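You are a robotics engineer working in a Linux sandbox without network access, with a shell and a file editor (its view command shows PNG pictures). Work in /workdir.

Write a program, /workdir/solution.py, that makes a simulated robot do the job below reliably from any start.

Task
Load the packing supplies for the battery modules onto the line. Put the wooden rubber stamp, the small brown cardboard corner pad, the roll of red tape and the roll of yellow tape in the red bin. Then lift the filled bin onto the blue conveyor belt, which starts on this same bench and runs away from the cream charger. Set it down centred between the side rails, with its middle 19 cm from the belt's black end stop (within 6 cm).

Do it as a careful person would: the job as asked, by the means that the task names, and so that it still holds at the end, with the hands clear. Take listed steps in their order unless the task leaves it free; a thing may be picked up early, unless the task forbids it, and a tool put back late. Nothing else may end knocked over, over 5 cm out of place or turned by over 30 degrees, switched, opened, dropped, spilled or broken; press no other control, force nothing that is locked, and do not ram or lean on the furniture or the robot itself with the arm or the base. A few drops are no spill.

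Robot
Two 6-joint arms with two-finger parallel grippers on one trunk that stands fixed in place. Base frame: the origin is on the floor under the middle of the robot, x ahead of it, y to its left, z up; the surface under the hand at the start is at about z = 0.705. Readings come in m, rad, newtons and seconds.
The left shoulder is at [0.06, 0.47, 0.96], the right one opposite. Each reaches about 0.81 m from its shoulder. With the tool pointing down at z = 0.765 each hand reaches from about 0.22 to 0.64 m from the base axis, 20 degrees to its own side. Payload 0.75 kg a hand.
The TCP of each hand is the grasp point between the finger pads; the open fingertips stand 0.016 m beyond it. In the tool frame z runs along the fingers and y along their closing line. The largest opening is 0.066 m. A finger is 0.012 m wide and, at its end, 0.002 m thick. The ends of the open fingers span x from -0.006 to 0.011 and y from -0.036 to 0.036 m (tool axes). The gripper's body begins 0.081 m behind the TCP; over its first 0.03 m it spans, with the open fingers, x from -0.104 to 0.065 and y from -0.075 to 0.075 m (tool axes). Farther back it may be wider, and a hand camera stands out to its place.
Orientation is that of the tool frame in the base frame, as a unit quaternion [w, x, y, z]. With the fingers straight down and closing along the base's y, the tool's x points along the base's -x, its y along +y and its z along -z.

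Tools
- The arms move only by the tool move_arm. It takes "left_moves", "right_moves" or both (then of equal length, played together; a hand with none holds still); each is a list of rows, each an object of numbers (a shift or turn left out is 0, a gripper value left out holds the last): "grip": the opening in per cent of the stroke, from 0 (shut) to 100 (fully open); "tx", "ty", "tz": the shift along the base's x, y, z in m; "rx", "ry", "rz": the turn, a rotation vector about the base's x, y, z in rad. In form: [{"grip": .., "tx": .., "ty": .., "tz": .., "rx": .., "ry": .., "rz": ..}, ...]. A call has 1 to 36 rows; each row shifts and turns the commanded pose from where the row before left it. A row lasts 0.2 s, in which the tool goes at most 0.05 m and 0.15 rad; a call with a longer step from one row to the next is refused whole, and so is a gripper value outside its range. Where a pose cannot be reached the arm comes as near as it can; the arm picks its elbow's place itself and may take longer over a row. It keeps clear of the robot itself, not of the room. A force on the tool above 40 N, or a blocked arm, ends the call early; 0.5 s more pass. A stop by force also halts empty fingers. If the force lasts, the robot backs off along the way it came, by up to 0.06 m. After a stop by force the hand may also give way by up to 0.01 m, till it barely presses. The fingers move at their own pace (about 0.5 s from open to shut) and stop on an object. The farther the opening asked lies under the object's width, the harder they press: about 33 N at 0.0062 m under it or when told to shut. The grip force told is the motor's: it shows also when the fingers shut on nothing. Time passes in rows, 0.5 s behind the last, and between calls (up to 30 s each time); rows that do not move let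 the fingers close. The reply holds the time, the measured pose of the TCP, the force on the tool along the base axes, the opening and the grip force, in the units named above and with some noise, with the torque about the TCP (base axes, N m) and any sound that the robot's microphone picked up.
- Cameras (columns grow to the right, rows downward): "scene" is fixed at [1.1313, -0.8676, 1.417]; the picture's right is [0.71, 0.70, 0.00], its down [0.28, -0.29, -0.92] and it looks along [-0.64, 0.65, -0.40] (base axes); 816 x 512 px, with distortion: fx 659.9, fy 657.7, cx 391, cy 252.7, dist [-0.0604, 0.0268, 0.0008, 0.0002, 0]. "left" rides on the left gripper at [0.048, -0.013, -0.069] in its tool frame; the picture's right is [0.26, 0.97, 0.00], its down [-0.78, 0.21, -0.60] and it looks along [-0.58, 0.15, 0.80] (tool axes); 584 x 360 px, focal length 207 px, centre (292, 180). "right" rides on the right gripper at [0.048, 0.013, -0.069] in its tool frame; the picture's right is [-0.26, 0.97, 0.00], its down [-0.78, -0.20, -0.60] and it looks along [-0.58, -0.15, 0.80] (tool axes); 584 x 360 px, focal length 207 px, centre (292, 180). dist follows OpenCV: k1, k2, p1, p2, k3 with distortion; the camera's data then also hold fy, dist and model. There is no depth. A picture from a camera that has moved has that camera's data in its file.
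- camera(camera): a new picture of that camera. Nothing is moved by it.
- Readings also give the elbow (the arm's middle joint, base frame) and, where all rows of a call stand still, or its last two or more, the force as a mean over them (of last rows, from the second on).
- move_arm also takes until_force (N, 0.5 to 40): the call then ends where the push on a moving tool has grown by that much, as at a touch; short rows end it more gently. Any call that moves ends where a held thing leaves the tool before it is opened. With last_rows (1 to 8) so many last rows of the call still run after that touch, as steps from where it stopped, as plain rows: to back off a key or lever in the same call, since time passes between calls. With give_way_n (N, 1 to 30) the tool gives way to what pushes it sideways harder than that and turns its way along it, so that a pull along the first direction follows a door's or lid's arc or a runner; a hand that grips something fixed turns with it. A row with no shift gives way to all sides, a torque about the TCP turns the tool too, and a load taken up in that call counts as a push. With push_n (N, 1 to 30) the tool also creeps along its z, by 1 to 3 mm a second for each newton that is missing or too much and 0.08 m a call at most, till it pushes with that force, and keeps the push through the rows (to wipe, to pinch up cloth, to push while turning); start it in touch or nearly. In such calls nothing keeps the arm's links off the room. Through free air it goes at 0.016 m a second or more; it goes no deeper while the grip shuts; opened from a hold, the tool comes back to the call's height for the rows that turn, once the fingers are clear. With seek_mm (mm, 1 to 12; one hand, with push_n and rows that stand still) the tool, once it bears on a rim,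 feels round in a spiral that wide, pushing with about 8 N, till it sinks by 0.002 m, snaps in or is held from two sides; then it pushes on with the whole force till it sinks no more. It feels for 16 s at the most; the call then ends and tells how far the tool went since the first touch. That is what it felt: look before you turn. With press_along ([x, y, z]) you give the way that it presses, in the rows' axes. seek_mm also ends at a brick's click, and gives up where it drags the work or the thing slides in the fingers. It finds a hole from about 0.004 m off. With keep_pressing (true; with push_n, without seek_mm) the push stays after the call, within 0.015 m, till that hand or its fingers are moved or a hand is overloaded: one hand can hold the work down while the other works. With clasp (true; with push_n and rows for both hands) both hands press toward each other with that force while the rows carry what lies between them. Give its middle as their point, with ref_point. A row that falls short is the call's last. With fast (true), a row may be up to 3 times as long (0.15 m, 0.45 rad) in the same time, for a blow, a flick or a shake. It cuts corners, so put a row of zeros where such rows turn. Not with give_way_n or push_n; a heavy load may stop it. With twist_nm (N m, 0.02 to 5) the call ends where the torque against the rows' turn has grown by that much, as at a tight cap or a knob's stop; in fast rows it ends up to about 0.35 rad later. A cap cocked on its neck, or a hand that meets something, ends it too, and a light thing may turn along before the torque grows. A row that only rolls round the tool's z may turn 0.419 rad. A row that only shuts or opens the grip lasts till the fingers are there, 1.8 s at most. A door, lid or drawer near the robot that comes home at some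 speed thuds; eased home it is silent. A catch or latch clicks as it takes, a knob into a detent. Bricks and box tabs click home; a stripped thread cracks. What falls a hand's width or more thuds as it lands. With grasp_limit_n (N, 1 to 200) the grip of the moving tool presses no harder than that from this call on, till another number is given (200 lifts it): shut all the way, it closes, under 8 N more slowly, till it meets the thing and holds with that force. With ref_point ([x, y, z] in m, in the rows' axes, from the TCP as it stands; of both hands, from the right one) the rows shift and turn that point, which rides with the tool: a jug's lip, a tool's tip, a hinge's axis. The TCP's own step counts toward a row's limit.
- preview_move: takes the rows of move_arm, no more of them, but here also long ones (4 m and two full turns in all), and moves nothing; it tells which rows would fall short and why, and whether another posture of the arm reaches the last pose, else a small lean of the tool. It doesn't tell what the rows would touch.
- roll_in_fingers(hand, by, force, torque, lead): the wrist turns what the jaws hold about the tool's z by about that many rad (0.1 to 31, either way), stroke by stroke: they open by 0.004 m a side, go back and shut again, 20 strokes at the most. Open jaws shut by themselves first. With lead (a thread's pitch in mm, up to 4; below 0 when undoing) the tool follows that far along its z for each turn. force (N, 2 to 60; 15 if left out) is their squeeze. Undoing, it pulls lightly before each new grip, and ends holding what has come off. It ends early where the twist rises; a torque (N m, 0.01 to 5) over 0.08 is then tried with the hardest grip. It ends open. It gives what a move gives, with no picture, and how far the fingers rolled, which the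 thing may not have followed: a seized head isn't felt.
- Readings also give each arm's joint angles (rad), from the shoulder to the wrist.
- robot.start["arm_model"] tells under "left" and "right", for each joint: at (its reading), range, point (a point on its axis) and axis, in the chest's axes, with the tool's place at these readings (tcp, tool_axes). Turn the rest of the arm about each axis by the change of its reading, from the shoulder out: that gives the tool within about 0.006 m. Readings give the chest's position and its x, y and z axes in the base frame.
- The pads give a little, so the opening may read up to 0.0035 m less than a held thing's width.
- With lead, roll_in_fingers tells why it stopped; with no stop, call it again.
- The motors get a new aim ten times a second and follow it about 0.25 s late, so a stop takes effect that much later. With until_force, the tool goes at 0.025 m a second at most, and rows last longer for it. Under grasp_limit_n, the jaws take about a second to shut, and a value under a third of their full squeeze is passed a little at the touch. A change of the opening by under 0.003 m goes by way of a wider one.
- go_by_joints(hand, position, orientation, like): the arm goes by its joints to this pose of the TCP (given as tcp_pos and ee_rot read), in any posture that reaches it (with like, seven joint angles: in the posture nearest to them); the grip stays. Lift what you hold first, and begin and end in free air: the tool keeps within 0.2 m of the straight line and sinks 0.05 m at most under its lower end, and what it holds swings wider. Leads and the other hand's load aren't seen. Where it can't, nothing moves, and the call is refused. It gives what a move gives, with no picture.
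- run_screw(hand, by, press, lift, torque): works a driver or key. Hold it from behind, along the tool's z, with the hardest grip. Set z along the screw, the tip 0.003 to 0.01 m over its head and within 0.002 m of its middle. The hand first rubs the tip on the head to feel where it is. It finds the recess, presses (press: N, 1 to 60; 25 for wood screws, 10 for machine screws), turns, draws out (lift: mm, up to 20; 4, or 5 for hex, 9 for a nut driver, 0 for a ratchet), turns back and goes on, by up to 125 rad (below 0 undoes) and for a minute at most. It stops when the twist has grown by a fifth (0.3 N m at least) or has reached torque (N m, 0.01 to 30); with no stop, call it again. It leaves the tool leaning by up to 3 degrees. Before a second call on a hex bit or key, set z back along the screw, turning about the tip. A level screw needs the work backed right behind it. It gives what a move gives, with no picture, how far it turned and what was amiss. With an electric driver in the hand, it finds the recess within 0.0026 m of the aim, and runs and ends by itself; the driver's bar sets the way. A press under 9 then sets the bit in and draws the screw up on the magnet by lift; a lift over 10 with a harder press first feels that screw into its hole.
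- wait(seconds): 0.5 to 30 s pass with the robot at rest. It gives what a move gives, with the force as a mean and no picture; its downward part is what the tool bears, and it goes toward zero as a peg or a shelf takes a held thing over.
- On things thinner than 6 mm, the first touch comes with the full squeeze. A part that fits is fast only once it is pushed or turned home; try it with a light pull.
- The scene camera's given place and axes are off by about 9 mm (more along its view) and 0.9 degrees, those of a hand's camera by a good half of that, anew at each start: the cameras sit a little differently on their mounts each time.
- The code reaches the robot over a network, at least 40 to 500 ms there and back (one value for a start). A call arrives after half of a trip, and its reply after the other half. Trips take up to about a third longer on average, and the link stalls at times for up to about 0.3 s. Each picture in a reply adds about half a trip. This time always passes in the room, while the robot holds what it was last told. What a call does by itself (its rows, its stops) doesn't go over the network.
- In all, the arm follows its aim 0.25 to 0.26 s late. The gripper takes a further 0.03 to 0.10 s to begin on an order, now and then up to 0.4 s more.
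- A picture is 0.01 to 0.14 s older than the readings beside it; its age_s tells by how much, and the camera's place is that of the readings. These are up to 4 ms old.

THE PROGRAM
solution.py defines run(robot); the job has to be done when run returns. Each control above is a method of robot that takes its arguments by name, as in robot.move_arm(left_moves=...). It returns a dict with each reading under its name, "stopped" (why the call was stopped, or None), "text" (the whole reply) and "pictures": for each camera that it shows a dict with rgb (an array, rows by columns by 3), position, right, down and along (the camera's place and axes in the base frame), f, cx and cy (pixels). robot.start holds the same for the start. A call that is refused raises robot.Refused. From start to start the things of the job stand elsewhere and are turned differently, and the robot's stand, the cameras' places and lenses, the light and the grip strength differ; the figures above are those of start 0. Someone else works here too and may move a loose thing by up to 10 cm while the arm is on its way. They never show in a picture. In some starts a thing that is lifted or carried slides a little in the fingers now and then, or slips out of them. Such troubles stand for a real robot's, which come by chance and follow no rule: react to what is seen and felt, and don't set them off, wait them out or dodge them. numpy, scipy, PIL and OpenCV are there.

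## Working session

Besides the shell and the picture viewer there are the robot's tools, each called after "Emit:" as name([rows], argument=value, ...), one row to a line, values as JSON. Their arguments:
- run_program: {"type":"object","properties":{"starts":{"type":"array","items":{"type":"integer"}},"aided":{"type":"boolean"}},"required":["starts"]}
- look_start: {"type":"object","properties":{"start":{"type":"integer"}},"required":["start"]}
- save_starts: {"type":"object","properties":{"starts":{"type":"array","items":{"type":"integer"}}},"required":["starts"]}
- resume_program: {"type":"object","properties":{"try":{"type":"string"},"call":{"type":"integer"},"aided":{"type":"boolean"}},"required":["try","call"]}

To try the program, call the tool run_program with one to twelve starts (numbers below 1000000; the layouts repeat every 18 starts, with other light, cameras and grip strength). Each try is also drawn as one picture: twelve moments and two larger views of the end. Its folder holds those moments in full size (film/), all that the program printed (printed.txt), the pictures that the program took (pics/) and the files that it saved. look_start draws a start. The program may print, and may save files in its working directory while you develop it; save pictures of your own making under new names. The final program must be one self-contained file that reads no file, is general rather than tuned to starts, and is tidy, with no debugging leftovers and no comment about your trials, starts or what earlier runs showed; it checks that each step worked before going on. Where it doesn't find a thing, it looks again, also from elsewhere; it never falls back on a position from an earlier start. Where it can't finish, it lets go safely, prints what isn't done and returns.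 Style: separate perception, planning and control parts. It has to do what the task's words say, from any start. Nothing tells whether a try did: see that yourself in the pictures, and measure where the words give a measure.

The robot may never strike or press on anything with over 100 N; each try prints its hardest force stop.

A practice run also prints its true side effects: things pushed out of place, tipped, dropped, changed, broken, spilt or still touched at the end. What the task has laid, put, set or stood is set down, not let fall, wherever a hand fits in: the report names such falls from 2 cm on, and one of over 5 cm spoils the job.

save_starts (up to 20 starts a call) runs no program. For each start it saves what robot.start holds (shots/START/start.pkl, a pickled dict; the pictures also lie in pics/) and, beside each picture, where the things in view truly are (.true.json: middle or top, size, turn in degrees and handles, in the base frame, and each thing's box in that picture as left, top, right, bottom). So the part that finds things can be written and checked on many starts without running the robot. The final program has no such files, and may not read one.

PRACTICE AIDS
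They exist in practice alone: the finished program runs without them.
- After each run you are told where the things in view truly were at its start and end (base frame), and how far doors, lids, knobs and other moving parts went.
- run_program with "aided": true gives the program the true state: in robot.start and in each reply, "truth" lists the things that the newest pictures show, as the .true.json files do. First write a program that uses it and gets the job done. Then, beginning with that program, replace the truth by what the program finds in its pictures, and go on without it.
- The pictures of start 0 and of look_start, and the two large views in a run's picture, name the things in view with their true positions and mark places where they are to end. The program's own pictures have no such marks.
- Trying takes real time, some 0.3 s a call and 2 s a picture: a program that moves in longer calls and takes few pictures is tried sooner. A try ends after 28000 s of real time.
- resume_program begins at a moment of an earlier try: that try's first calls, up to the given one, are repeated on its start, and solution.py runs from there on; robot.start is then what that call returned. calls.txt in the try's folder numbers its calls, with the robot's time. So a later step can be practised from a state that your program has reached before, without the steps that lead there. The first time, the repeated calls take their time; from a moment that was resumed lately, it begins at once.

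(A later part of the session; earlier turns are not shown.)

```bash
cd /workdir; ls; ls dev dev/parts; cat dev/build.py dev/sub.py; cat dev/parts/a_geometry.py
```

```text
dev
pics
runs
shots
solution.py
start0
dev:
a.py
b.py
build.py
c.py
col.py
core.py
d.py
e.py
f.py
fing.py
g.py
h.py
i.py
m0.png
m1.png
m2.png
o1.txt
o2.txt
parts
poses.pkl
sub.py
summ.py
t1.py
t2.py
t3.py
tab.py
tools.py
util.py
vis.py
z.png
z.py
z2.png

dev/parts:
a_geometry.py
b_models.py
c_perception.py
import glob,sys
src=''.join(open(f).read() for f in sorted(glob.glob('/workdir/dev/parts/[a-z]_*.py'))).rstrip()+'\n'
open('/workdir/dev/core.py','w').write(src)
if len(sys.argv)>1:
    open('/workdir/solution.py','w').write(src+''.join('\n\n'+open('/workdir/dev/'+a).read() for a in sys.argv[1:] if a!='clean'))
def sub(f,a,b):
    f={'g':'a_geometry','m':'b_models','p':'c_perception','l':'d_planning','c':'e_control','j':'f_job'}[f]; f=f'/workdir/dev/parts/{f}.py'
    s=open(f).read(); assert s.count(a)==1,(s.count(a),a); open(f,'w').write(s.replace(a,b))
"""Load the packing supplies into the red bin, then set the bin on the conveyor.

The file has six parts: geometry, models, perception, planning, control and the job itself.
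Poses are 4 x 4 matrices in the base frame, twists are a rotation vector followed by a shift,
lengths are in metres and angles in radians.
"""
from collections import namedtuple
from functools import lru_cache

import cv2
import numpy as np
from numpy.linalg import inv, norm
from scipy.ndimage import map_coordinates
from scipy.spatial import ConvexHull
from scipy.spatial.transform import Rotation

# ======================================================================================
# Geometry
# ======================================================================================

X, Y, Z = np.eye(3)
DEG = np.pi / 180


def unit(v):
    return v / np.maximum(norm(v, axis=-1, keepdims=True), 1e-12)


def dot(a, b):
    return (a * b).sum(-1)


def wrap(angle):
    return (angle + np.pi) % (2 * np.pi) - np.pi


def combinations(*values):
    """Every combination of the given values, one to a row."""
    return np.stack(np.meshgrid(*values, indexing="ij"), -1).reshape(-1, len(values)).astype(float)


def steps(radius, step):
    """Evenly spaced values from -radius to radius, zero among them."""
    count = int(radius / step + 1e-6)
    return np.arange(-count, count + 1) * step


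def pose(shift=(0, 0, 0), turn=(0, 0, 0)):
    """Poses from positions and rotation vectors."""
    shift, turn = np.broadcast_arrays(np.asarray(shift, float), np.asarray(turn, float))
    out = np.tile(np.eye(4), shift.shape[:-1] + (1, 1))
    out[..., :3, :3] = Rotation.from_rotvec(turn.reshape(-1, 3).copy()).as_matrix().reshape(turn.shape + (3,))
    out[..., :3, 3] = shift
    return out


def level_pose(position, yaw):
    return pose(position, np.multiply.outer(yaw, Z))


def origin(frame):
    return frame[..., :3, 3]


def heading(frame):
    return np.arctan2(frame[..., 1, 0], frame[..., 0, 0])


def transform(frame, points):
    return points @ frame[..., :3, :3].swapaxes(-1, -2) + frame[..., None, :3, 3]


def raised(frame, height):
    return pose(np.multiply.outer(height, Z)) @ frame


def turned_about(point, turn):
    return pose(point, turn) @ pose(-np.asarray(point))


def nudged(frame, twist):
    return pose(twist[3:]) @ turned_about(origin(frame), twist[:3]) @ frame


def twist_between(a, b):
    return np.r_[Rotation.from_matrix(b[:3, :3] @ a[:3, :3].T).as_rotvec(), origin(b) - origin(a)]


def circle(radius, z, count=32, centre=(0, 0)):
    angle = np.arange(count) * 2 * np.pi / count
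    return np.c_[centre[0] + radius * np.cos(angle), centre[1] + radius * np.sin(angle), np.full(count, z)]


def lathe(profile, count=32, centre=(0, 0)):
    return np.vstack([circle(radius, z, count, centre) for radius, z in profile])


def rectangle(xs, ys, z):
    return np.array([(xs[0], ys[0], z), (xs[1], ys[0], z), (xs[1], ys[1], z), (xs[0], ys[1], z)], float)


box = combinations


def along(a, b, step):
    """Points spread over the line from a to b."""
    count = max(1, round(norm(b - a) / step))
    return a + np.outer((np.arange(count) + 0.5) / count, b - a)


def footprint_distance(corners, xy):
    """How far the points xy lie outside the outline of the corners, seen from above."""
    lines = ConvexHull(corners[:, :2]).equations
    return (xy[..., :2] @ lines[:, :2].T + lines[:, 2]).max(-1)
```

```bash
cd /workdir; cat dev/parts/b_models.py
```

```text
# ======================================================================================
# Models of the things and of the robot
# ======================================================================================

BENCH_Z = 0.705
WORK_AREA = (0.2, 0.85), (-0.62, 0.68)
FULL_OPENING = 0.066
FINGER_REACH = 0.016
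WRIST_LENGTH = 0.2
FINGERS_DOWN = np.diag([-1.0, 1.0, -1.0, 1.0])

Mark = namedtuple("Mark", "start end face outward cue")
Mark.__doc__ = "A straight colour edge on a face; its cue falls in the outward direction."

Handle = namedtuple("Handle", "points yaws depth opening widths max_lean")
Handle.__doc__ = """Where a thing is gripped: points and tool yaws in the thing's frame, how far behind the
fingertips it is held, the opening to come with, the range of widths that tell a hold, the greatest sideways lean."""


def border(corners, cue, sign=1):
    """Marks round a level polygon; the cue is high inside it, or outside for a negative sign."""
    return [Mark(a, b, Z, sign * np.cross(b - a, Z), cue) for a, b in zip(corners, np.roll(corners, -1, 0))]


class Shape:
    """Convex pieces with the edges that a camera can find on them. The origin lies under the middle.

    The pieces of `body` show against their background by `cue`; those of `bulk` only hide and obstruct.
    `probes` are points that show a cue at any yaw that the thing may have; `symmetry` counts the yaws at which it looks alike;
    `proof` is the share of the outline that a picture must show for the shape to count as found.
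    """

    def __init__(self, body=(), bulk=(), cue=None, marks=(), step=0.005, probes=None, symmetry=1, handle=None, proof=0.55):
        self.pieces = [*body, *bulk]
        self.cue, self.probes, self.symmetry, self.handle, self.proof = cue, probes, symmetry, handle, proof
        hulls = [ConvexHull(piece) for piece in self.pieces]
        self.planes = [np.unique(hull.equations.round(7), axis=0) for hull in hulls]
        self.body_count = len(body)
        # Each row of creases and marks holds a point, the tangent there and two more directions.
        self.creases = np.array([row for hull in hulls[:len(body)] for row in self._creases(hull, step)]).reshape(-1, 4, 3)
        dots = [(point, mark) for mark in marks for point in along(np.array(mark.start), np.array(mark.end), step)]
        self.marks = np.array([(p, unit(np.subtract(m.end, m.start)), m.face, m.outward) for p, m in dots]).reshape(-1, 4, 3)
        self.mark_cues = np.array([mark.cue for _, mark in dots], str)
        self.radius = norm(np.vstack([self.creases[:, 0], self.marks[:, 0], X * 0])[:, :2], axis=1).max()
        self.height = max((piece[:, 2].max() for piece in self.pieces), default=0.0)

    @staticmethod
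    def _creases(hull, step):
        normals = hull.equations[:, :3]
        for face, (triangle, neighbours) in enumerate(zip(hull.simplices, hull.neighbors)):
            for corner, other in enumerate(neighbours):
                if other > face and normals[face] @ normals[other] < 0.9999:
                    a, b = hull.points[np.delete(triangle, corner)]
                    yield from ((point, unit(b - a), normals[face], normals[other]) for point in along(a, b, step))

    def skin(self, cell=0.012):
        """Points on the corners and edges of the body, about a cell apart, for tests of clearance."""
        points = np.vstack([*self.pieces[:self.body_count], self.creases[:, 0]])
        return points[np.unique(np.floor(points / cell), axis=0, return_index=True)[1]]


PALLET_HALF, PALLET_HEIGHT = 0.2, 0.066
PALLET_BOARDS = (-0.2, -0.0767), (-0.0617, 0.0617), (0.0767, 0.2)
PALLET = Shape(
    bulk=[box((-PALLET_HALF, PALLET_HALF), (-PALLET_HALF, PALLET_HALF), (0, PALLET_HEIGHT))], step=0.012, proof=0.35,
    probes={"pine": box((-0.18, -0.1, 0, 0.1, 0.18), (-0.18, -0.09, 0, 0.09, 0.18), [PALLET_HEIGHT])},
    marks=[mark for xs in PALLET_BOARDS for mark in border(rectangle(xs, (-PALLET_HALF, PALLET_HALF), PALLET_HEIGHT), "board")])

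# The conveyor's origin lies under the place where the middle of the bin is to stand.
BELT_HEIGHT, END_STOP_Y, RAIL_X = 0.055, -0.19, 0.118
CONVEYOR = Shape(
    bulk=[box((-0.155, 0.155), (-0.2, 0.6), (0, BELT_HEIGHT)),
          box((-RAIL_X, RAIL_X), (END_STOP_Y - 0.02, END_STOP_Y), (0.07, 0.08)),
          box((-RAIL_X - 0.005, -RAIL_X), (-0.215, 0.6), (0, 0.118)),
          box((RAIL_X, RAIL_X + 0.005), (-0.215, 0.6), (0, 0.075)),
          box((-0.165, -RAIL_X), (-0.145, -0.105), (0, 0.16)),
          box((RAIL_X, 0.14), (-0.14, -0.11), (0, 0.16))],
    marks=[Mark((-0.11, -0.17, BELT_HEIGHT), (-0.11, 0.05, BELT_HEIGHT), X, -X, "blue"),
           Mark((-RAIL_X, -0.17, 0.118), (-RAIL_X, 0.05, 0.118), -X, -X, "blue"),
           Mark((0.11, -0.17, BELT_HEIGHT), (0.11, 0.05, BELT_HEIGHT), -X, X, "blue"),
           Mark((RAIL_X, -0.17, 0.075), (RAIL_X, 0.05, 0.075), X, X, "blue"),
           Mark((-0.1, -0.193, BELT_HEIGHT), (0.1, -0.193, BELT_HEIGHT), Y, -Y, "blue"),
           Mark((-0.1, END_STOP_Y, 0.08), (0.1, END_STOP_Y, 0.08), -Y, -Y, "blue")],
    cue="blue", step=0.008, proof=0.75,
    probes={"blue": box((-0.05, 0, 0.05), (-0.13, -0.08, 0), [BELT_HEIGHT]), "dark": box(steps(0.08, 0.02), [-0.2], [0.08])})

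CHARGER = Shape(
    body=[lathe([(0.053, 0.05), (0.053, 0.068)], centre=(-0.052, y)) for y in (-0.08, 0.08)], cue="dark", step=0.01,
    bulk=[box((-0.125, 0.12), (-0.17, 0.17), (0, 0.05)), box((-0.09, 0.09), (0.17, 0.181), (0, 0.045)),
          lathe([(0.019, 0.05), (0.019, 0.079)], 12, (0.055, 0.105))],
    marks=border(rectangle((0.04, 0.09), (-0.152, 0.03), 0.051), "dark"),
    probes={"dark": circle(0.049, 0.062, 12, (-0.052, 0.08))})

BIN_X, BIN_Y, BIN_HEIGHT, BIN_FRONT, BIN_WALL = 0.083, 0.138, 0.12, 0.063, 0.004
BIN = Shape(
    body=[box((-BIN_X, BIN_WALL - BIN_X), (-BIN_Y, BIN_Y), (0, BIN_HEIGHT)),
          box((BIN_X - BIN_WALL, BIN_X), (-BIN_Y, BIN_Y), (0, BIN_HEIGHT)),
          box((-BIN_X, BIN_X), (BIN_Y - BIN_WALL, BIN_Y), (0, BIN_HEIGHT)),
          box((-BIN_X, BIN_X), (-BIN_Y, BIN_WALL - BIN_Y), (0, BIN_FRONT)),
          box((-BIN_X, BIN_X), (-BIN_Y, BIN_Y), (0, BIN_WALL))],
    cue="red", step=0.008, probes={"red": lathe([(0.07, 0.01), (0.04, 0.05)], 8)})

PAD = Shape(
    body=[box((-0.045, 0.045), (-0.025, 0.025), (0, 0.018))], cue="card", step=0.004, symmetry=2,
    probes={"card": lathe([(0.018, 0.018), (0.008, 0.018)], 6)},
    handle=Handle(np.outer((0, -0.02, 0.02), X) + 0.01 * Z, [0], 0.006, FULL_OPENING, (0.042, 0.056), 8 * DEG))

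STAMP_PIECES = [box((-0.03, 0.03), (-0.0145, 0.0145), (0.001, 0.017)),
                lathe([(0.007, 0.017), (0.007, 0.04)], 12),
                lathe([(0.008, 0.04), (0.0145, 0.053), (0.0158, 0.062), (0.013, 0.071), (0.006, 0.076)], 16)]
STAMP = Shape(
    body=STAMP_PIECES, cue="wood", step=0.004, symmetry=2, probes={"wood": lathe([(0.008, 0.062), (0.008, 0.016)], 6)},
    handle=Handle([0.062 * Z], np.arange(6) * 30 * DEG, 0.018, 0.056, (0.018, 0.036), 0))
STAMP_LYING = Shape(
    body=[transform(pose((-0.032, 0, 0.015), 120 * DEG * unit(X + Y + Z)), piece) for piece in STAMP_PIECES],
    cue="wood", step=0.004, probes={"wood": circle(0.004, 0.015, 6)},
    handle=Handle([0.014 * Z], [0, np.pi], 0.009, 0.045, (0.008, 0.03), 8 * DEG))


def tape_shape(colour):
    """A roll lying flat. It is pinched by its wall, with one finger in the core."""
    return Shape(
        body=[lathe([(0.031, 0), (0.031, 0.019)])], cue=colour, step=0.006, symmetry=24,
        marks=border(circle(0.019, 0.019), colour, -1), probes={colour: circle(0.025, 0.019, 12)},
        handle=Handle(np.outer((-0.0235, 0.0235), Y) + 0.011 * Z, [0], 0.006, 0.036, (0.007, 0.022), 16 * DEG))


@lru_cache(None)
def gripper_shape(sign, opening):
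    """The gripper in its tool frame; sign is 1 for the left hand and -1 for the right one."""
    tip = np.vstack([rectangle((-0.0015, 0.0085), (0, 0.0025), FINGER_REACH), rectangle((-0.022, 0.021), (0.005, 0.026), -0.04)])
    root = np.vstack([rectangle((-0.022, 0.024), (0.004, 0.026), -0.035), rectangle((-0.026, 0.028), (0.002, 0.03), -0.081)])
    fingers = [(piece + opening / 2 * Y) * (1, side, 1) for piece in (tip, root) for side in (-1, 1)]
    rail = box((-0.018, 0.022), (-0.074, 0.074), (-0.105, -0.081))
    wrist = box((-0.03, 0.03), (-0.03, 0.03), (-WRIST_LENGTH - 0.03, -0.105))
    bracket = np.array([(x, y, z) for x, z in ((-0.058, -0.113), (-0.096, -0.097), (-0.106, -0.12), (-0.068, -0.138))
                        for y in (-0.023, 0.023)])
    camera = box((0.044, 0.065), (-0.003 * sign, -0.023 * sign), (-0.09, -0.068))
    return Shape(body=[*fingers, rail, wrist, bracket, camera], step=0.012)


def fingertip_shape():
    """The edges of the open fingers that the hand's own camera sees against the room."""
    marks = []
    for side in (-1, 1):
        near, far, outer, near_root, outer_root = (np.array([
            (-0.0014, 0, FINGER_REACH), (0.0081, 0, FINGER_REACH), (0.0081, 0.0024, FINGER_REACH),
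            (-0.022, 0.0058, -0.04), (0.0145, 0.0158, -0.015)]) + FULL_OPENING / 2 * Y) * (1, side, 1)
        marks += [Mark(near, near_root, -side * Y, -X, "dark"), Mark(outer, outer_root, X, side * Y, "dark"),
                  Mark(near, far, -side * Y, Z, "dark")]
    return Shape(marks=marks, step=0.002)


class Thing:
    """Something in the room. It may lie in several ways, each with a shape of its own."""

    def __init__(self, name, *forms, frame=None, loose=True):
        self.name, self.forms, self.shape, self.frame, self.loose = name, forms, forms[0], frame, loose
        self.missing = frame is None
        self.seen = False

    def nudge(self, twist):
        if self.frame is not None:
            self.frame = nudged(self.frame, twist)

    def pieces(self):
        return [transform(self.frame, piece) for piece in self.shape.pieces]

    def depth(self, eye, rays, body_only=False):
        """How far each ray goes from the eye till it meets the thing; pieces round the eye are left out."""
        eye, rays = (eye - origin(self.frame)) @ self.frame[:3, :3], rays @ self.frame[:3, :3]
        depth = np.full(len(rays), np.inf)
        for planes in self.shape.planes[:self.shape.body_count if body_only else None]:
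            height, rate = planes[:, :3] @ eye + planes[:, 3], rays @ planes[:, :3].T
            if height.max() > 0:
                crossing = -height / np.where(abs(rate) < 1e-9, 1e-9, rate)
                enter, leave = np.where(rate < 0, crossing, 0).max(1), np.where(rate >= 0, crossing, np.inf).min(1)
                depth = np.where(enter < leave, np.minimum(depth, enter), depth)
        return depth


class Chain:
    """The kinematics of one arm, by its six moving joints."""
    JOINTS = [0, 1, 3, 4, 5, 6]

    def __init__(self, model, chest):
        self.rest = np.array(model["at"])[self.JOINTS]
        self.axes = unit(np.array(model["axis"])[self.JOINTS])
        self.points = np.array(model["point"])[self.JOINTS] + chest
        self.tool = pose(np.add(model["tcp"], chest), Rotation.from_matrix(np.transpose(model["tool_axes"])).as_rotvec())
        self.shoulder = self.points[1]

    def forward(self, angles):
        """The tool's pose, its Jacobian and the places of the joints."""
        frame, axes, points = np.eye(4), [], []
        for axis, point, link in zip(self.axes, self.points, turned_about(self.points, self.axes * (angles - self.rest)[:, None])):
            axes.append(frame[:3, :3] @ axis)
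            points.append(frame[:3, :3] @ point + origin(frame))
            frame = frame @ link
        tool = frame @ self.tool
        return tool, np.hstack([axes, np.cross(axes, origin(tool) - points)]).T, np.array(points)

    def inverse(self, goal, angles):
        """The joint angles next to the given ones that bring the tool to the goal."""
        for _ in range(30):
            tool, jacobian, _ = self.forward(angles)
            change = np.linalg.solve(jacobian.T @ jacobian + 1e-6 * np.eye(6), jacobian.T @ twist_between(tool, goal))
            angles = angles + change / max(1.0, abs(change).max() / 0.3)
            if abs(change).max() < 1e-3:
                break
        return angles
```

```bash
cd /workdir; cat dev/parts/c_perception.py
```

```text
# ======================================================================================
# Perception
# ======================================================================================

def ramp(value, low, high):
    return np.clip((value - low) / (high - low), 0, 1)


def likeness(*differences):
    return 1 - np.minimum(1, np.sqrt(sum(difference ** 2 for difference in differences)))


# Cues run from 0 to 1. They are drawn from log(red / green), log(green / blue) and log(green / white).
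CUES = {
    "red": lambda r, y, g: ramp(r - 0.5 * np.maximum(y, 0), 0.05, 0.6),
    "yellow": lambda r, y, g: ramp(y - np.maximum(r, 0), 0.05, 0.5),
    "blue": lambda r, y, g: ramp(-y, 0.05, 0.4),
    "card": lambda r, y, g: likeness((r - 0.21) / 0.2, (y - 0.21) / 0.2, np.maximum(0, g + 0.35) / 0.45),
    "wood": lambda r, y, g: likeness((r - 0.27) / 0.27, (y - 0.34) / 0.32),
    "pine": lambda r, y, g: ramp(r + y, 0.04, 0.12) * ramp(-abs(r - y), -0.3, -0.15),
    "board": lambda r, y, g: 0.7 * ramp(g + r, -0.9, 0.1) + 0.3 * likeness((r - 0.08) / 0.11, (y - 0.09) / 0.11),
    "dark": lambda r, y, g: ramp(-g - np.maximum(0, np.maximum(r, -y)), 0.35, 1.35),
}

Edges = namedtuple("Edges", "points pixels normals gains cues")
Edges.__doc__ = "Outline points, their pixels and outward normals, the normal pixel shift for a shift of the point, their cues."


def subset(edges, index):
    return Edges(*(field[index] for field in edges))


def log_colour(rgb):
    return np.log(cv2.GaussianBlur(rgb.astype(np.float32), (0, 0), 0.8) + 10)


def white_of(pictures):
    """The log colour of the bright neutral surfaces in one camera's pictures."""
    colours = np.vstack([log_colour(picture["rgb"])[::3, ::3].reshape(-1, 3) for picture in pictures])
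    colours = colours[colours[:, 1] > np.percentile(colours[:, 1], 90) - 0.5]
    tints, cast = colours - colours[:, 1:2], np.zeros(3)
    for tolerance in (0.2, 0.08, 0.05):
        neutral = abs(tints - cast).max(1) < tolerance
        cast = np.median(tints[neutral], axis=0)
    return cast + np.percentile(colours[neutral, 1], 70)


def stated_frame(picture):
    axes = np.transpose([picture["right"], picture["down"], picture["along"]])
    return pose(picture["position"], Rotation.from_matrix(axes).as_rotvec())


class View:
    """One picture, seen through the present estimate of its camera's pose."""

    def __init__(self, picture, camera):
        self.camera = camera
        self.size = np.array(picture["rgb"].shape[1::-1])
        self.matrix = np.array([[picture["f"], 0, picture["cx"]], [0, picture.get("fy", picture["f"]), picture["cy"]], [0, 0, 1.0]])
        self.distortion = np.array(picture.get("dist", np.zeros(5)), float)
        logs = log_colour(picture["rgb"]) - camera.white
        red, green, blue = np.moveaxis(logs, -1, 0)
        self.colour = np.exp([red, green, blue])
        self.cues = np.array([cue(red - green, green - blue, green) for cue in CUES.values()], np.float32)

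    @property
    def eye(self):
        return origin(self.camera.frame)

    def project(self, points):
        """Pixels of the points; those behind the camera land far outside the picture."""
        x, y, z = np.moveaxis((points - self.eye) @ self.camera.frame[:3, :3], -1, 0)
        x, y = np.where(z > 0.01, x, 10) / np.maximum(z, 0.01), y / np.maximum(z, 0.01)
        if self.distortion.any():
            k1, k2, p1, p2, k3 = self.distortion
            r2 = np.minimum(x * x + y * y, 1)
            scale = 1 + r2 * (k1 + r2 * (k2 + r2 * k3))
            x, y = x * scale + 2 * p1 * x * y + p2 * (r2 + 2 * x * x), y * scale + p1 * (r2 + 2 * y * y) + 2 * p2 * x * y
        return np.stack([x, y], -1) * self.matrix.diagonal()[:2] + self.matrix[:2, 2] - 0.5

    def rays(self, pixels):
        plane = cv2.undistortPoints((pixels + 0.5).reshape(-1, 1, 2), self.matrix, self.distortion).reshape(-1, 2)
        return unit(np.c_[plane, np.ones(len(plane))]) @ self.camera.frame[:3, :3].T

    def holds(self, pixels, margin=1):
        u, v = pixels[..., 0], pixels[..., 1]
        return (u > margin) & (v > margin) & (u < self.size[0] - 1 - margin) & (v < self.size[1] - 1 - margin)

    def cue_at(self, cues, pixels):
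        index = np.clip(pixels + 0.5, 0, self.size - 1).astype(int)
        return self.cues[cues, index[..., 1], index[..., 0]]

    def unhidden(self, points, things):
        rays, distance = unit(points - self.eye), norm(points - self.eye, axis=1)
        return np.all([thing.depth(self.eye, rays) > distance - 0.004 for thing in things] + [distance > 0], axis=0)

    def outline(self, thing, others=(), whole=False):
        """The thing's edges in the picture, and the share that they make of all that face the camera."""
        shape, eye = thing.shape, (self.eye - origin(thing.frame)) @ thing.frame[:3, :3]
        facing = dot((eye - shape.creases[:, 0])[:, None], shape.creases[:, 2:])
        creases = shape.creases[facing[:, 0] * facing[:, 1] < 0]
        shown = dot(eye - shape.marks[:, 0], shape.marks[:, 2]) > 0
        rows = np.vstack([creases, shape.marks[shown]])
        painted = np.arange(len(rows)) >= len(creases)
        cues = np.array([list(CUES).index(cue) for cue in [shape.cue] * len(creases) + list(shape.mark_cues[shown])], int)
        across = unit(np.cross(rows[:, 0] - eye, rows[:, 1]))
        across *= np.sign(dot(across, rows[:, 3] + rows[:, 2] * ~painted[:, None]))[:, None]
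        points = transform(thing.frame, rows[:, 0])
        tangents, across = rows[:, 1] @ thing.frame[:3, :3].T, across @ thing.frame[:3, :3].T

        rays, aside = unit(points - self.eye), across * 2.5 / self.matrix[0, 0]
        keep = self.unhidden(points, [thing]) & (painted | np.isinf(thing.depth(self.eye, unit(rays + aside), True)))
        total = max(1, keep.sum())
        pixels = self.project(points)
        keep &= whole | self.holds(pixels, 3)
        distance = norm(points - self.eye, axis=1)
        for other in others:
            if other is not thing and keep.any():
                inner, outer = (other.depth(self.eye, unit(rays + side * aside)) for side in (-1.2, 1.2))
                keep &= self.unhidden(points, [other]) & (np.minimum(inner, outer) > distance - 0.015)
                if other.shape.cue == shape.cue:
                    keep &= painted | np.isinf(outer)

        normals = unit(self.project(points + 1e-4 * tangents) - pixels)[:, ::-1] * (1, -1)
        gains = dot(self.project(points + 1e-4 * across) - pixels, normals)[:, None] / 1e-4
        return subset(Edges(points, pixels, normals * np.sign(gains), across * abs(gains), cues), keep), keep.sum() / total

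    def contrast(self, edges, moves, slack=0.0):
        """For each move of the edges, how well the cues fall across them, give or take slack metres."""
        if not len(edges.points):
            return np.zeros(len(moves))
        edges = subset(edges, slice(None, None, 1 + len(edges.points) // 120))
        pixels = self.project(transform(moves, edges.points))
        aside = edges.normals * np.clip(slack * norm(edges.gains, axis=1, keepdims=True), 2.0, 12.0)
        fall = self.cue_at(edges.cues, pixels - aside) - self.cue_at(edges.cues, pixels + aside)
        return (np.clip(fall / 0.45, -0.4, 1) * self.holds(pixels, 3)).mean(-1)

    def match(self, edges, reach):
        """How far along its normal each edge point finds its colour edge, and whether it finds one."""
        offsets = np.arange(-reach - 2, reach + 2.01, 0.5)
        lines = edges.pixels[:, None] + offsets[:, None] * edges.normals[:, None]
        where, inside = [lines[..., 1], lines[..., 0]], self.holds(lines)
        cue = map_coordinates(self.cues, [edges.cues[:, None] + 0 * offsets, *where], order=1, mode="nearest")
        fall = (cue[:, :-6] - cue[:, 6:]) * inside[:, :-6] * inside[:, 6:]
        offsets = offsets[3:-3]
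        best = np.argmax(np.minimum(fall, 0.5) * np.exp(-0.5 * (offsets / reach) ** 2) + 0.2 * fall, axis=1)
        found = (fall[np.arange(len(best)), best] > 0.12) & (best > 0) & (best < len(offsets) - 1)
        colour = np.array([map_coordinates(channel, where, order=1, mode="nearest") for channel in self.colour])
        steepness = ((colour[..., 2:-4] - colour[..., 4:-2]) ** 2).sum(0) * (abs(offsets - offsets[best, None]) <= 1.5)
        return dot(steepness, offsets) / np.maximum(steepness.sum(1), 1e-12), found

    def colouring(self, shape, frames, others=()):
        """How well the picture has the shape's colours at each of the poses; hidden probes count a little."""
        scores = []
        for cue, probes in shape.probes.items():
            points = transform(frames, probes)
            pixels = self.project(points)
            shown = self.holds(pixels) & self.unhidden(points.reshape(-1, 3), others).reshape(points.shape[:-1])
            scores.append(np.where(shown, self.cue_at(list(CUES).index(cue), pixels), 0.3).mean(-1))
        return np.min(scores, axis=0)

    def evidence(self, thing, others):
        """The share of the thing's outline that is in sight, and the share of that which the picture bears out."""
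        edges, shown = self.outline(thing, others)
        return (shown, self.match(edges, 3)[1].mean()) if len(edges.points) >= 8 else (0.0, 0.0)


class Estimator:
    """An error-state Kalman filter over blocks of six corrections each. A block takes its correction by nudge()."""

    def __init__(self, blocks):
        self.slots = {block: slice(6 * i, 6 * i + 6) for i, block in enumerate(blocks)}
        self.covariance = np.diag(np.concatenate(list(blocks.values())) ** 2)
        self.pending = np.zeros(len(self.covariance))

    def fade(self, block, keep, sigma):
        """Keep a share of what is known about the block, and add new uncertainty."""
        slot = self.slots[block]
        self.covariance[slot] *= keep
        self.covariance[:, slot] *= keep
        self.covariance[slot, slot] += np.diag(np.square(sigma))
        self.pending[slot] *= keep

    def shift(self, change):
        self.pending += change
        for block, slot in self.slots.items():
            block.nudge(change[slot])

    def spread(self, jacobians):
        """A matrix over all blocks from the matrices of some."""
        full = np.zeros((len(next(iter(jacobians.values()))), len(self.pending)))
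        for block, jacobian in jacobians.items():
            if block in self.slots:
                full[:, self.slots[block]] = jacobian
        return full

    def uncertainty(self, camera):
        jacobian = self.spread(camera.jacobians())
        return np.sqrt(np.diag(jacobian @ self.covariance @ jacobian.T))

    def explain(self, camera, twist):
        """Make the likeliest change that moves the camera by the twist."""
        jacobian = self.spread(camera.jacobians())
        self.shift(self.covariance @ jacobian.T @ np.linalg.solve(jacobian @ self.covariance @ jacobian.T, twist))

    def fit(self, view, things, others, reaches, commit=True):
        """Draw the camera and the things onto the picture's edges, searching ever fewer pixels away."""
        prior = information = inv(self.covariance)
        for reach in reaches:
            rows, offsets, weights = [], [], []
            by_camera = self.spread(view.camera.jacobians())
            for thing in things:
                edges = view.outline(thing, others)[0]
                if len(edges.points) >= 8:
                    offset, found = view.match(edges, reach)
                    edges = subset(edges, found)
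                    own, camera = (np.hstack([np.cross(edges.points - pivot, edges.gains), edges.gains])
                                   for pivot in (origin(thing.frame), view.eye))
                    rows.append(self.spread({thing: own}) - camera @ by_camera)
                    offsets.append(offset[found])
                    weights.append(np.full(found.sum(), min(1.0, 30 / len(found))))
            if not rows:
                break
            rows, offsets, weights = np.vstack(rows), np.concatenate(offsets), np.concatenate(weights)
            change = np.zeros(len(self.pending))
            for _ in range(5):
                trust = weights / (1 + ((offsets - rows @ change) / (0.4 * reach)) ** 2) ** 2
                information = rows.T @ (rows * trust[:, None]) + prior
                change = np.linalg.solve(information, rows.T @ (trust * offsets) - prior @ self.pending)
            self.shift(change)
        if commit:
            self.covariance = inv((information + information.T) / 2)
            self.pending[:] = 0


def sigmas(tilt, yaw, across, height):
    """Uncertainties of a twist, from degrees and millimetres."""
    return np.array([tilt * DEG, tilt * DEG, yaw * DEG, across / 1000, across / 1000, height / 1000])


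class FixedCamera:
    def __init__(self, frame, white):
        self.frame, self.white = frame, white

    def nudge(self, twist):
        self.frame = nudged(self.frame, twist)

    def jacobians(self):
        return {self: np.eye(6)}


class JointError:
    """What the true joint angles have more than their readings."""

    def __init__(self):
        self.angles = np.zeros(6)

    def nudge(self, change):
        self.angles = self.angles + change


class Hand:
    """Where a gripper and its camera truly are, and what the gripper holds."""
    BIAS_SIGMA = np.array([1.2, 1.2, 1.2, 3.5, 3.5, 3.5]) * DEG
    DRIFT_SIGMA = np.array([0.3, 0.35, 0.35, 0.6, 0.6, 0.6]) * DEG

    def __init__(self, side, start):
        self.side, self.sign = side, 1 if side == "left" else -1
        self.chain = Chain(start["arm_model"][side], start["chest position"])
        self.bias, self.drift = JointError(), JointError()
        self.white = self.held = self.hold = None
        self._solved = None, None
        self.read(start)
        self.angles_at_look = self.angles
        self.mount = inv(self.tool) @ stated_frame(start["pictures"][side])

    def read(self, reading):
        self.angles = np.array(reading[self.side + "_joint angles"])[Chain.JOINTS]
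        self.opening = reading[self.side + "_width"]

    @property
    def error(self):
        return self.bias.angles + self.drift.angles

    def _kinematics(self):
        angles = self.angles + self.error
        if not np.array_equal(angles, self._solved[0]):
            self._solved = angles, self.chain.forward(angles)
        return self._solved[1]

    @property
    def tool(self):
        return self._kinematics()[0]

    @property
    def frame(self):
        return self.tool @ self.mount

    def jacobians(self):
        jacobian = self._kinematics()[1].copy()
        jacobian[3:] += np.cross(jacobian[:3].T, origin(self.frame) - origin(self.tool)).T
        return {self.bias: jacobian, self.drift: jacobian}

    def parts(self):
        """The gripper and the arm, as things that may stand in a camera's way."""
        shoulder, elbow, _, wrist = self._kinematics()[2][1:5]
        block = box(*[(-0.04, 0.04)] * 3)
        links = Shape(bulk=[np.vstack([a + block, b + block]) for a, b in ((shoulder, elbow), (elbow, wrist))])
        return [Thing("gripper", gripper_shape(self.sign, round(self.opening, 3)), frame=self.tool), Thing("arm", links, frame=np.eye(4))]

    def calibrate(self, pictures):
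        """Find the camera's colour cast, and its place on the gripper from the open fingers in its pictures."""
        self.white = white_of(pictures)
        camera = FixedCamera(self.mount, self.white)
        view = View(dict(pictures[0], rgb=np.max([picture["rgb"] for picture in pictures], axis=0)), camera)
        fingers = Thing("fingertips", fingertip_shape(), frame=np.eye(4))
        estimator = Estimator({camera: sigmas(0.3, 0.3, 4, 4)})
        shifts = combinations(*[steps(0.0135, 0.0015)] * 3)
        best = shifts[np.argmax(view.contrast(view.outline(fingers)[0], pose(-shifts), 0.001))]
        estimator.shift(np.r_[0, 0, 0, best])
        estimator.fit(view, [fingers], [], (6, 4, 3, 2))
        self.mount = camera.frame


class World:
    """All that is known about the room, kept up to date from pictures."""
    NEWLY_FOUND = sigmas(0.1, 10, 50, 1)
    SET_DOWN = sigmas(0.5, 8, 8, 1)
    IN_HAND = sigmas(5, 3, 6, 8)

    def __init__(self, start):
        self.hands = {side: Hand(side, start) for side in ("left", "right")}
        picture = start["pictures"]["scene"]
        self.scene = FixedCamera(stated_frame(picture), white_of([picture]))
        self.pallet = Thing("pallet", PALLET, loose=False)
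        self.conveyor = Thing("conveyor", CONVEYOR, loose=False)
        self.charger = Thing("charger", CHARGER, loose=False)
        self.bin = Thing("red bin", BIN)
        self.supplies = [Thing("rubber stamp", STAMP, STAMP_LYING), Thing("corner pad", PAD),
                         Thing("red tape", tape_shape("red")), Thing("yellow tape", tape_shape("yellow"))]
        self.things = [self.bin, self.pallet, self.conveyor, self.charger, *self.supplies]
        blocks = {self.scene: sigmas(0.9, 0.9, 12, 12), **{thing: self.NEWLY_FOUND for thing in self.things}}
        for hand in self.hands.values():
            blocks.update({hand.bias: hand.BIAS_SIGMA, hand.drift: hand.DRIFT_SIGMA})
        self.estimator = Estimator(blocks)

    # ---- What is where

    def placed(self, *leave_out):
        return [thing for thing in self.things if thing.frame is not None and thing not in leave_out]

    def is_in_bin(self, thing):
        if thing.frame is None or thing is self.bin:
            return False
        x, y, z = origin(inv(self.bin.frame) @ thing.frame)
        return abs(x) < BIN_X and abs(y) < BIN_Y and -0.01 < z < BIN_FRONT

    def riding_on(self, thing):
        """The thing and all that goes where it goes."""
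        return [thing] + [item for item in self.supplies if thing is self.bin and thing.frame is not None and self.is_in_bin(item)]

    def floor_at(self, xy, thing):
        """The height at which the thing would rest with its middle at each xy."""
        floor = np.full(np.shape(xy)[:-1], BENCH_Z + PALLET_HEIGHT * (self.pallet.frame is None))
        for other in self.placed(*self.riding_on(thing)):
            if not other.loose or (thing in self.supplies and not other.missing and other.shape not in (STAMP, STAMP_LYING)):
                piece = other.pieces()[-1 if other is self.bin else other.shape.body_count * (other is self.charger)]
                floor = np.where(footprint_distance(piece, xy) < 0, np.maximum(floor, piece[:, 2].max()), floor)
        return floor if thing.loose else np.full_like(floor, BENCH_Z)

    def move(self, thing, frame):
        riders = self.riding_on(thing)[1:]
        for rider in riders:
            rider.frame = frame @ inv(thing.frame) @ rider.frame
        thing.frame = frame

    def read(self, reading):
        for hand in self.hands.values():
            hand.read(reading)
            if hand.held:
                self.move(hand.held, hand.tool @ hand.hold)

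    def take(self, hand, thing, hold):
        hand.held, hand.hold = thing, hold

    def let_go(self, hand):
        """The held thing comes to rest on what lies under it."""
        thing, hand.held = hand.held, None
        position = origin(thing.frame)
        self.move(thing, level_pose((*position[:2], self.floor_at(position[:2], thing)), heading(thing.frame)))
        for rider in self.riding_on(thing):
            self.estimator.fade(rider, 0, self.SET_DOWN)

    # ---- Pictures

    def digest(self, picture, camera, focus=None):
        """Bring the camera and the things into line with a picture; the focus is searched for with more care."""
        view = View(picture, camera)
        carried = [rider for hand in self.hands.values() if hand.held for rider in self.riding_on(hand.held)]
        self._age(camera)
        landmarks = [thing for thing in self.placed(focus, *carried, *self.supplies) if not thing.missing]
        if landmarks and camera is not self.scene:
            self._aim(view, landmarks)
        self.estimator.fit(view, landmarks, self._screens(), (9, 6, 4), commit=False)
        for thing in self.things:
            if thing in self.supplies and self.pallet.frame is None:
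                break
            thing.seen = thing is focus if thing in carried else self._track(view, thing, thing is focus)
            if thing.seen and thing not in landmarks and thing not in self.supplies:
                self.estimator.fit(view, [t for t in self.things if t is thing or t in landmarks], self._screens(), (9, 6), commit=False)
        self.estimator.fit(view, [thing for thing in self.things if thing.seen], self._screens(), (5, 3, 2, 2))
        return view

    def digest_carried_bin(self, picture, hand):
        """Measure how the bin hangs in the hand; tell whether it is there."""
        contents = {item: inv(self.bin.frame) @ item.frame for item in self.riding_on(self.bin)[1:]}
        self.estimator.fade(self.bin, 0, self.IN_HAND)
        view = self.digest(picture, self.scene, self.bin)
        for item, place in contents.items():
            item.frame = self.bin.frame @ place
        hand.hold = inv(hand.tool) @ self.bin.frame
        return view.evidence(self.bin, self._screens())[1] > 0.55

    def _screens(self):
        return [thing for thing in self.placed() if not thing.missing] + self._robot

    def _age(self, camera):
        """Let what is known grow a little stale, and the hand's error change with its posture."""
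        self._robot = [part for hand in self.hands.values() for part in hand.parts()]
        for thing in self.placed():
            self.estimator.fade(thing, 1, sigmas(0.02, 0.7, 1.2, 0.1) if thing.loose else sigmas(0.005, 0.03, 0.2, 0.02))
        if camera is not self.scene:
            keep = np.exp(-norm(camera.angles - camera.angles_at_look) - 0.02)
            self.estimator.fade(camera.drift, keep, np.sqrt(1 - keep ** 2) * camera.DRIFT_SIGMA)
            camera.drift.angles, camera.angles_at_look = keep * camera.drift.angles, camera.angles

    def _aim(self, view, landmarks):
        """While the camera's direction is poorly known, try out turns of it."""
        span = 3 * self.estimator.uncertainty(view.camera)[:3].max()
        if span > 3.5 * DEG:
            turns = combinations(*[steps(min(span, 9 * DEG), DEG)] * 3)
            moves = turned_about(view.eye, -turns)
            outlines = [view.outline(thing, self._screens())[0] for thing in landmarks]
            score = sum(view.contrast(edges, moves, 0.006) * np.sqrt(len(edges.points)) for edges in outlines)
            self.estimator.explain(view.camera, np.r_[turns[np.argmax(score - norm(turns, axis=1))], 0, 0, 0])

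    def _track(self, view, thing, wanted):
        """Find the thing near its last place, else anywhere in the picture; tell whether it is seen."""
        shown = 0.0
        if thing.frame is not None:
            shown, agreed = view.evidence(thing, self._screens())
            if not thing.missing and not wanted and (shown < 0.4 or agreed > 0.5):
                return shown > 0.1 and agreed > 0.5
            trial = self._search(view, thing, thing.shape, thing.frame, 0.024, 24 * DEG if thing.loose else 0, self._screens())[1]
            in_sight, agreed = view.evidence(trial, self._screens_for(thing))
            if in_sight > (0.5 if thing.missing else 0.15) and agreed > 0.6:
                twist = twist_between(thing.frame, trial.frame)
                self.estimator.fade(thing, 1, abs(twist) / 2)
                self.estimator.shift(self.estimator.spread({thing: twist[None]})[0])
                thing.missing = False
                return True
        trial = self._detect(view, thing)
        if trial:
            thing.shape, thing.missing = trial.shape, False
            self.move(thing, trial.frame)
            self.estimator.fade(thing, 0, self.NEWLY_FOUND)
        elif shown > 0.5 and thing.loose:
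            thing.missing = True
        return bool(trial)

    def _screens_for(self, thing):
        return [other for other in self._screens() if other is not thing]

    def _detect(self, view, thing):
        """The best place for the thing in the whole picture, if any is good enough."""
        screens, best, best_score = self._screens_for(thing), None, 0.22
        for shape in thing.forms:
            radius = 0.028 if thing in self.supplies else 0.09
            for seed in self._seeds(view, thing, shape, radius, screens):
                spread = np.pi / shape.symmetry if thing.loose else 10 * DEG
                score, trial = self._search(view, thing, shape, pose(seed), radius, spread)
                if score > 0.15:
                    shown, agreed = view.evidence(trial, screens)
                    score = view.contrast(view.outline(trial, screens)[0], np.eye(4)[None])[0] * np.sqrt(shown)
                    colouring = view.colouring(shape, trial.frame, screens)
                    score *= np.sqrt(colouring)
                    if score > best_score and colouring > 0.42 and agreed > 0.65 and shown * agreed > shape.proof:
                        best, best_score = trial, score
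        return best

    def _seeds(self, view, thing, shape, spacing, screens):
        """Places, a spacing apart, where the picture has the colour that the shape would have there."""
        xy = combinations(*(np.arange(*limits, 0.008) for limits in WORK_AREA))
        places = np.c_[xy, self.floor_at(xy, thing)]
        score = view.colouring(shape, pose(places))
        places, seeds = places[np.argsort(-score)[:(score > 0.4).sum()]], []
        if thing in self.supplies:
            places = places[view.unhidden(places + shape.height * Z, screens)]
        while len(places) and len(seeds) < 60:
            seeds.append(places[0])
            places = places[norm(places - places[0], axis=1) > spacing]
        return seeds

    def _search(self, view, thing, shape, frame, radius, spread, screens=()):
        """Slide and turn the shape on its floor, in ever finer steps, to where its outline fits best."""
        cell = min(radius / 6, 0.01)
        screens = [other for other in screens if other is not thing]
        for _ in range(3):
            shifts = combinations(steps(radius, cell), steps(radius, cell), [0])
            shifts = shifts[norm(shifts, axis=1) < radius * 1.05]
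            angle = 1.4 * cell / shape.radius
            best = -np.inf, frame
            for yaw in sorted(steps(spread + angle / 2, angle), key=abs) if shape.symmetry < 24 else [0]:
                turned = turned_about(origin(frame), yaw * Z) @ frame
                edges = view.outline(Thing(thing.name, shape, frame=turned), screens, whole=not screens)[0]
                scores = view.contrast(edges, pose(shifts), 0.7 * cell) - 0.3 * norm(shifts, axis=1)
                if scores.max() > best[0]:
                    best = scores.max(), pose(shifts[scores.argmax()]) @ turned
            frame, radius, spread, cell = best[1], 1.2 * cell, 0.7 * angle, cell / 2.5
            if best[0] < 0.15:
                break
        return best[0], Thing(thing.name, shape, frame=frame)
```

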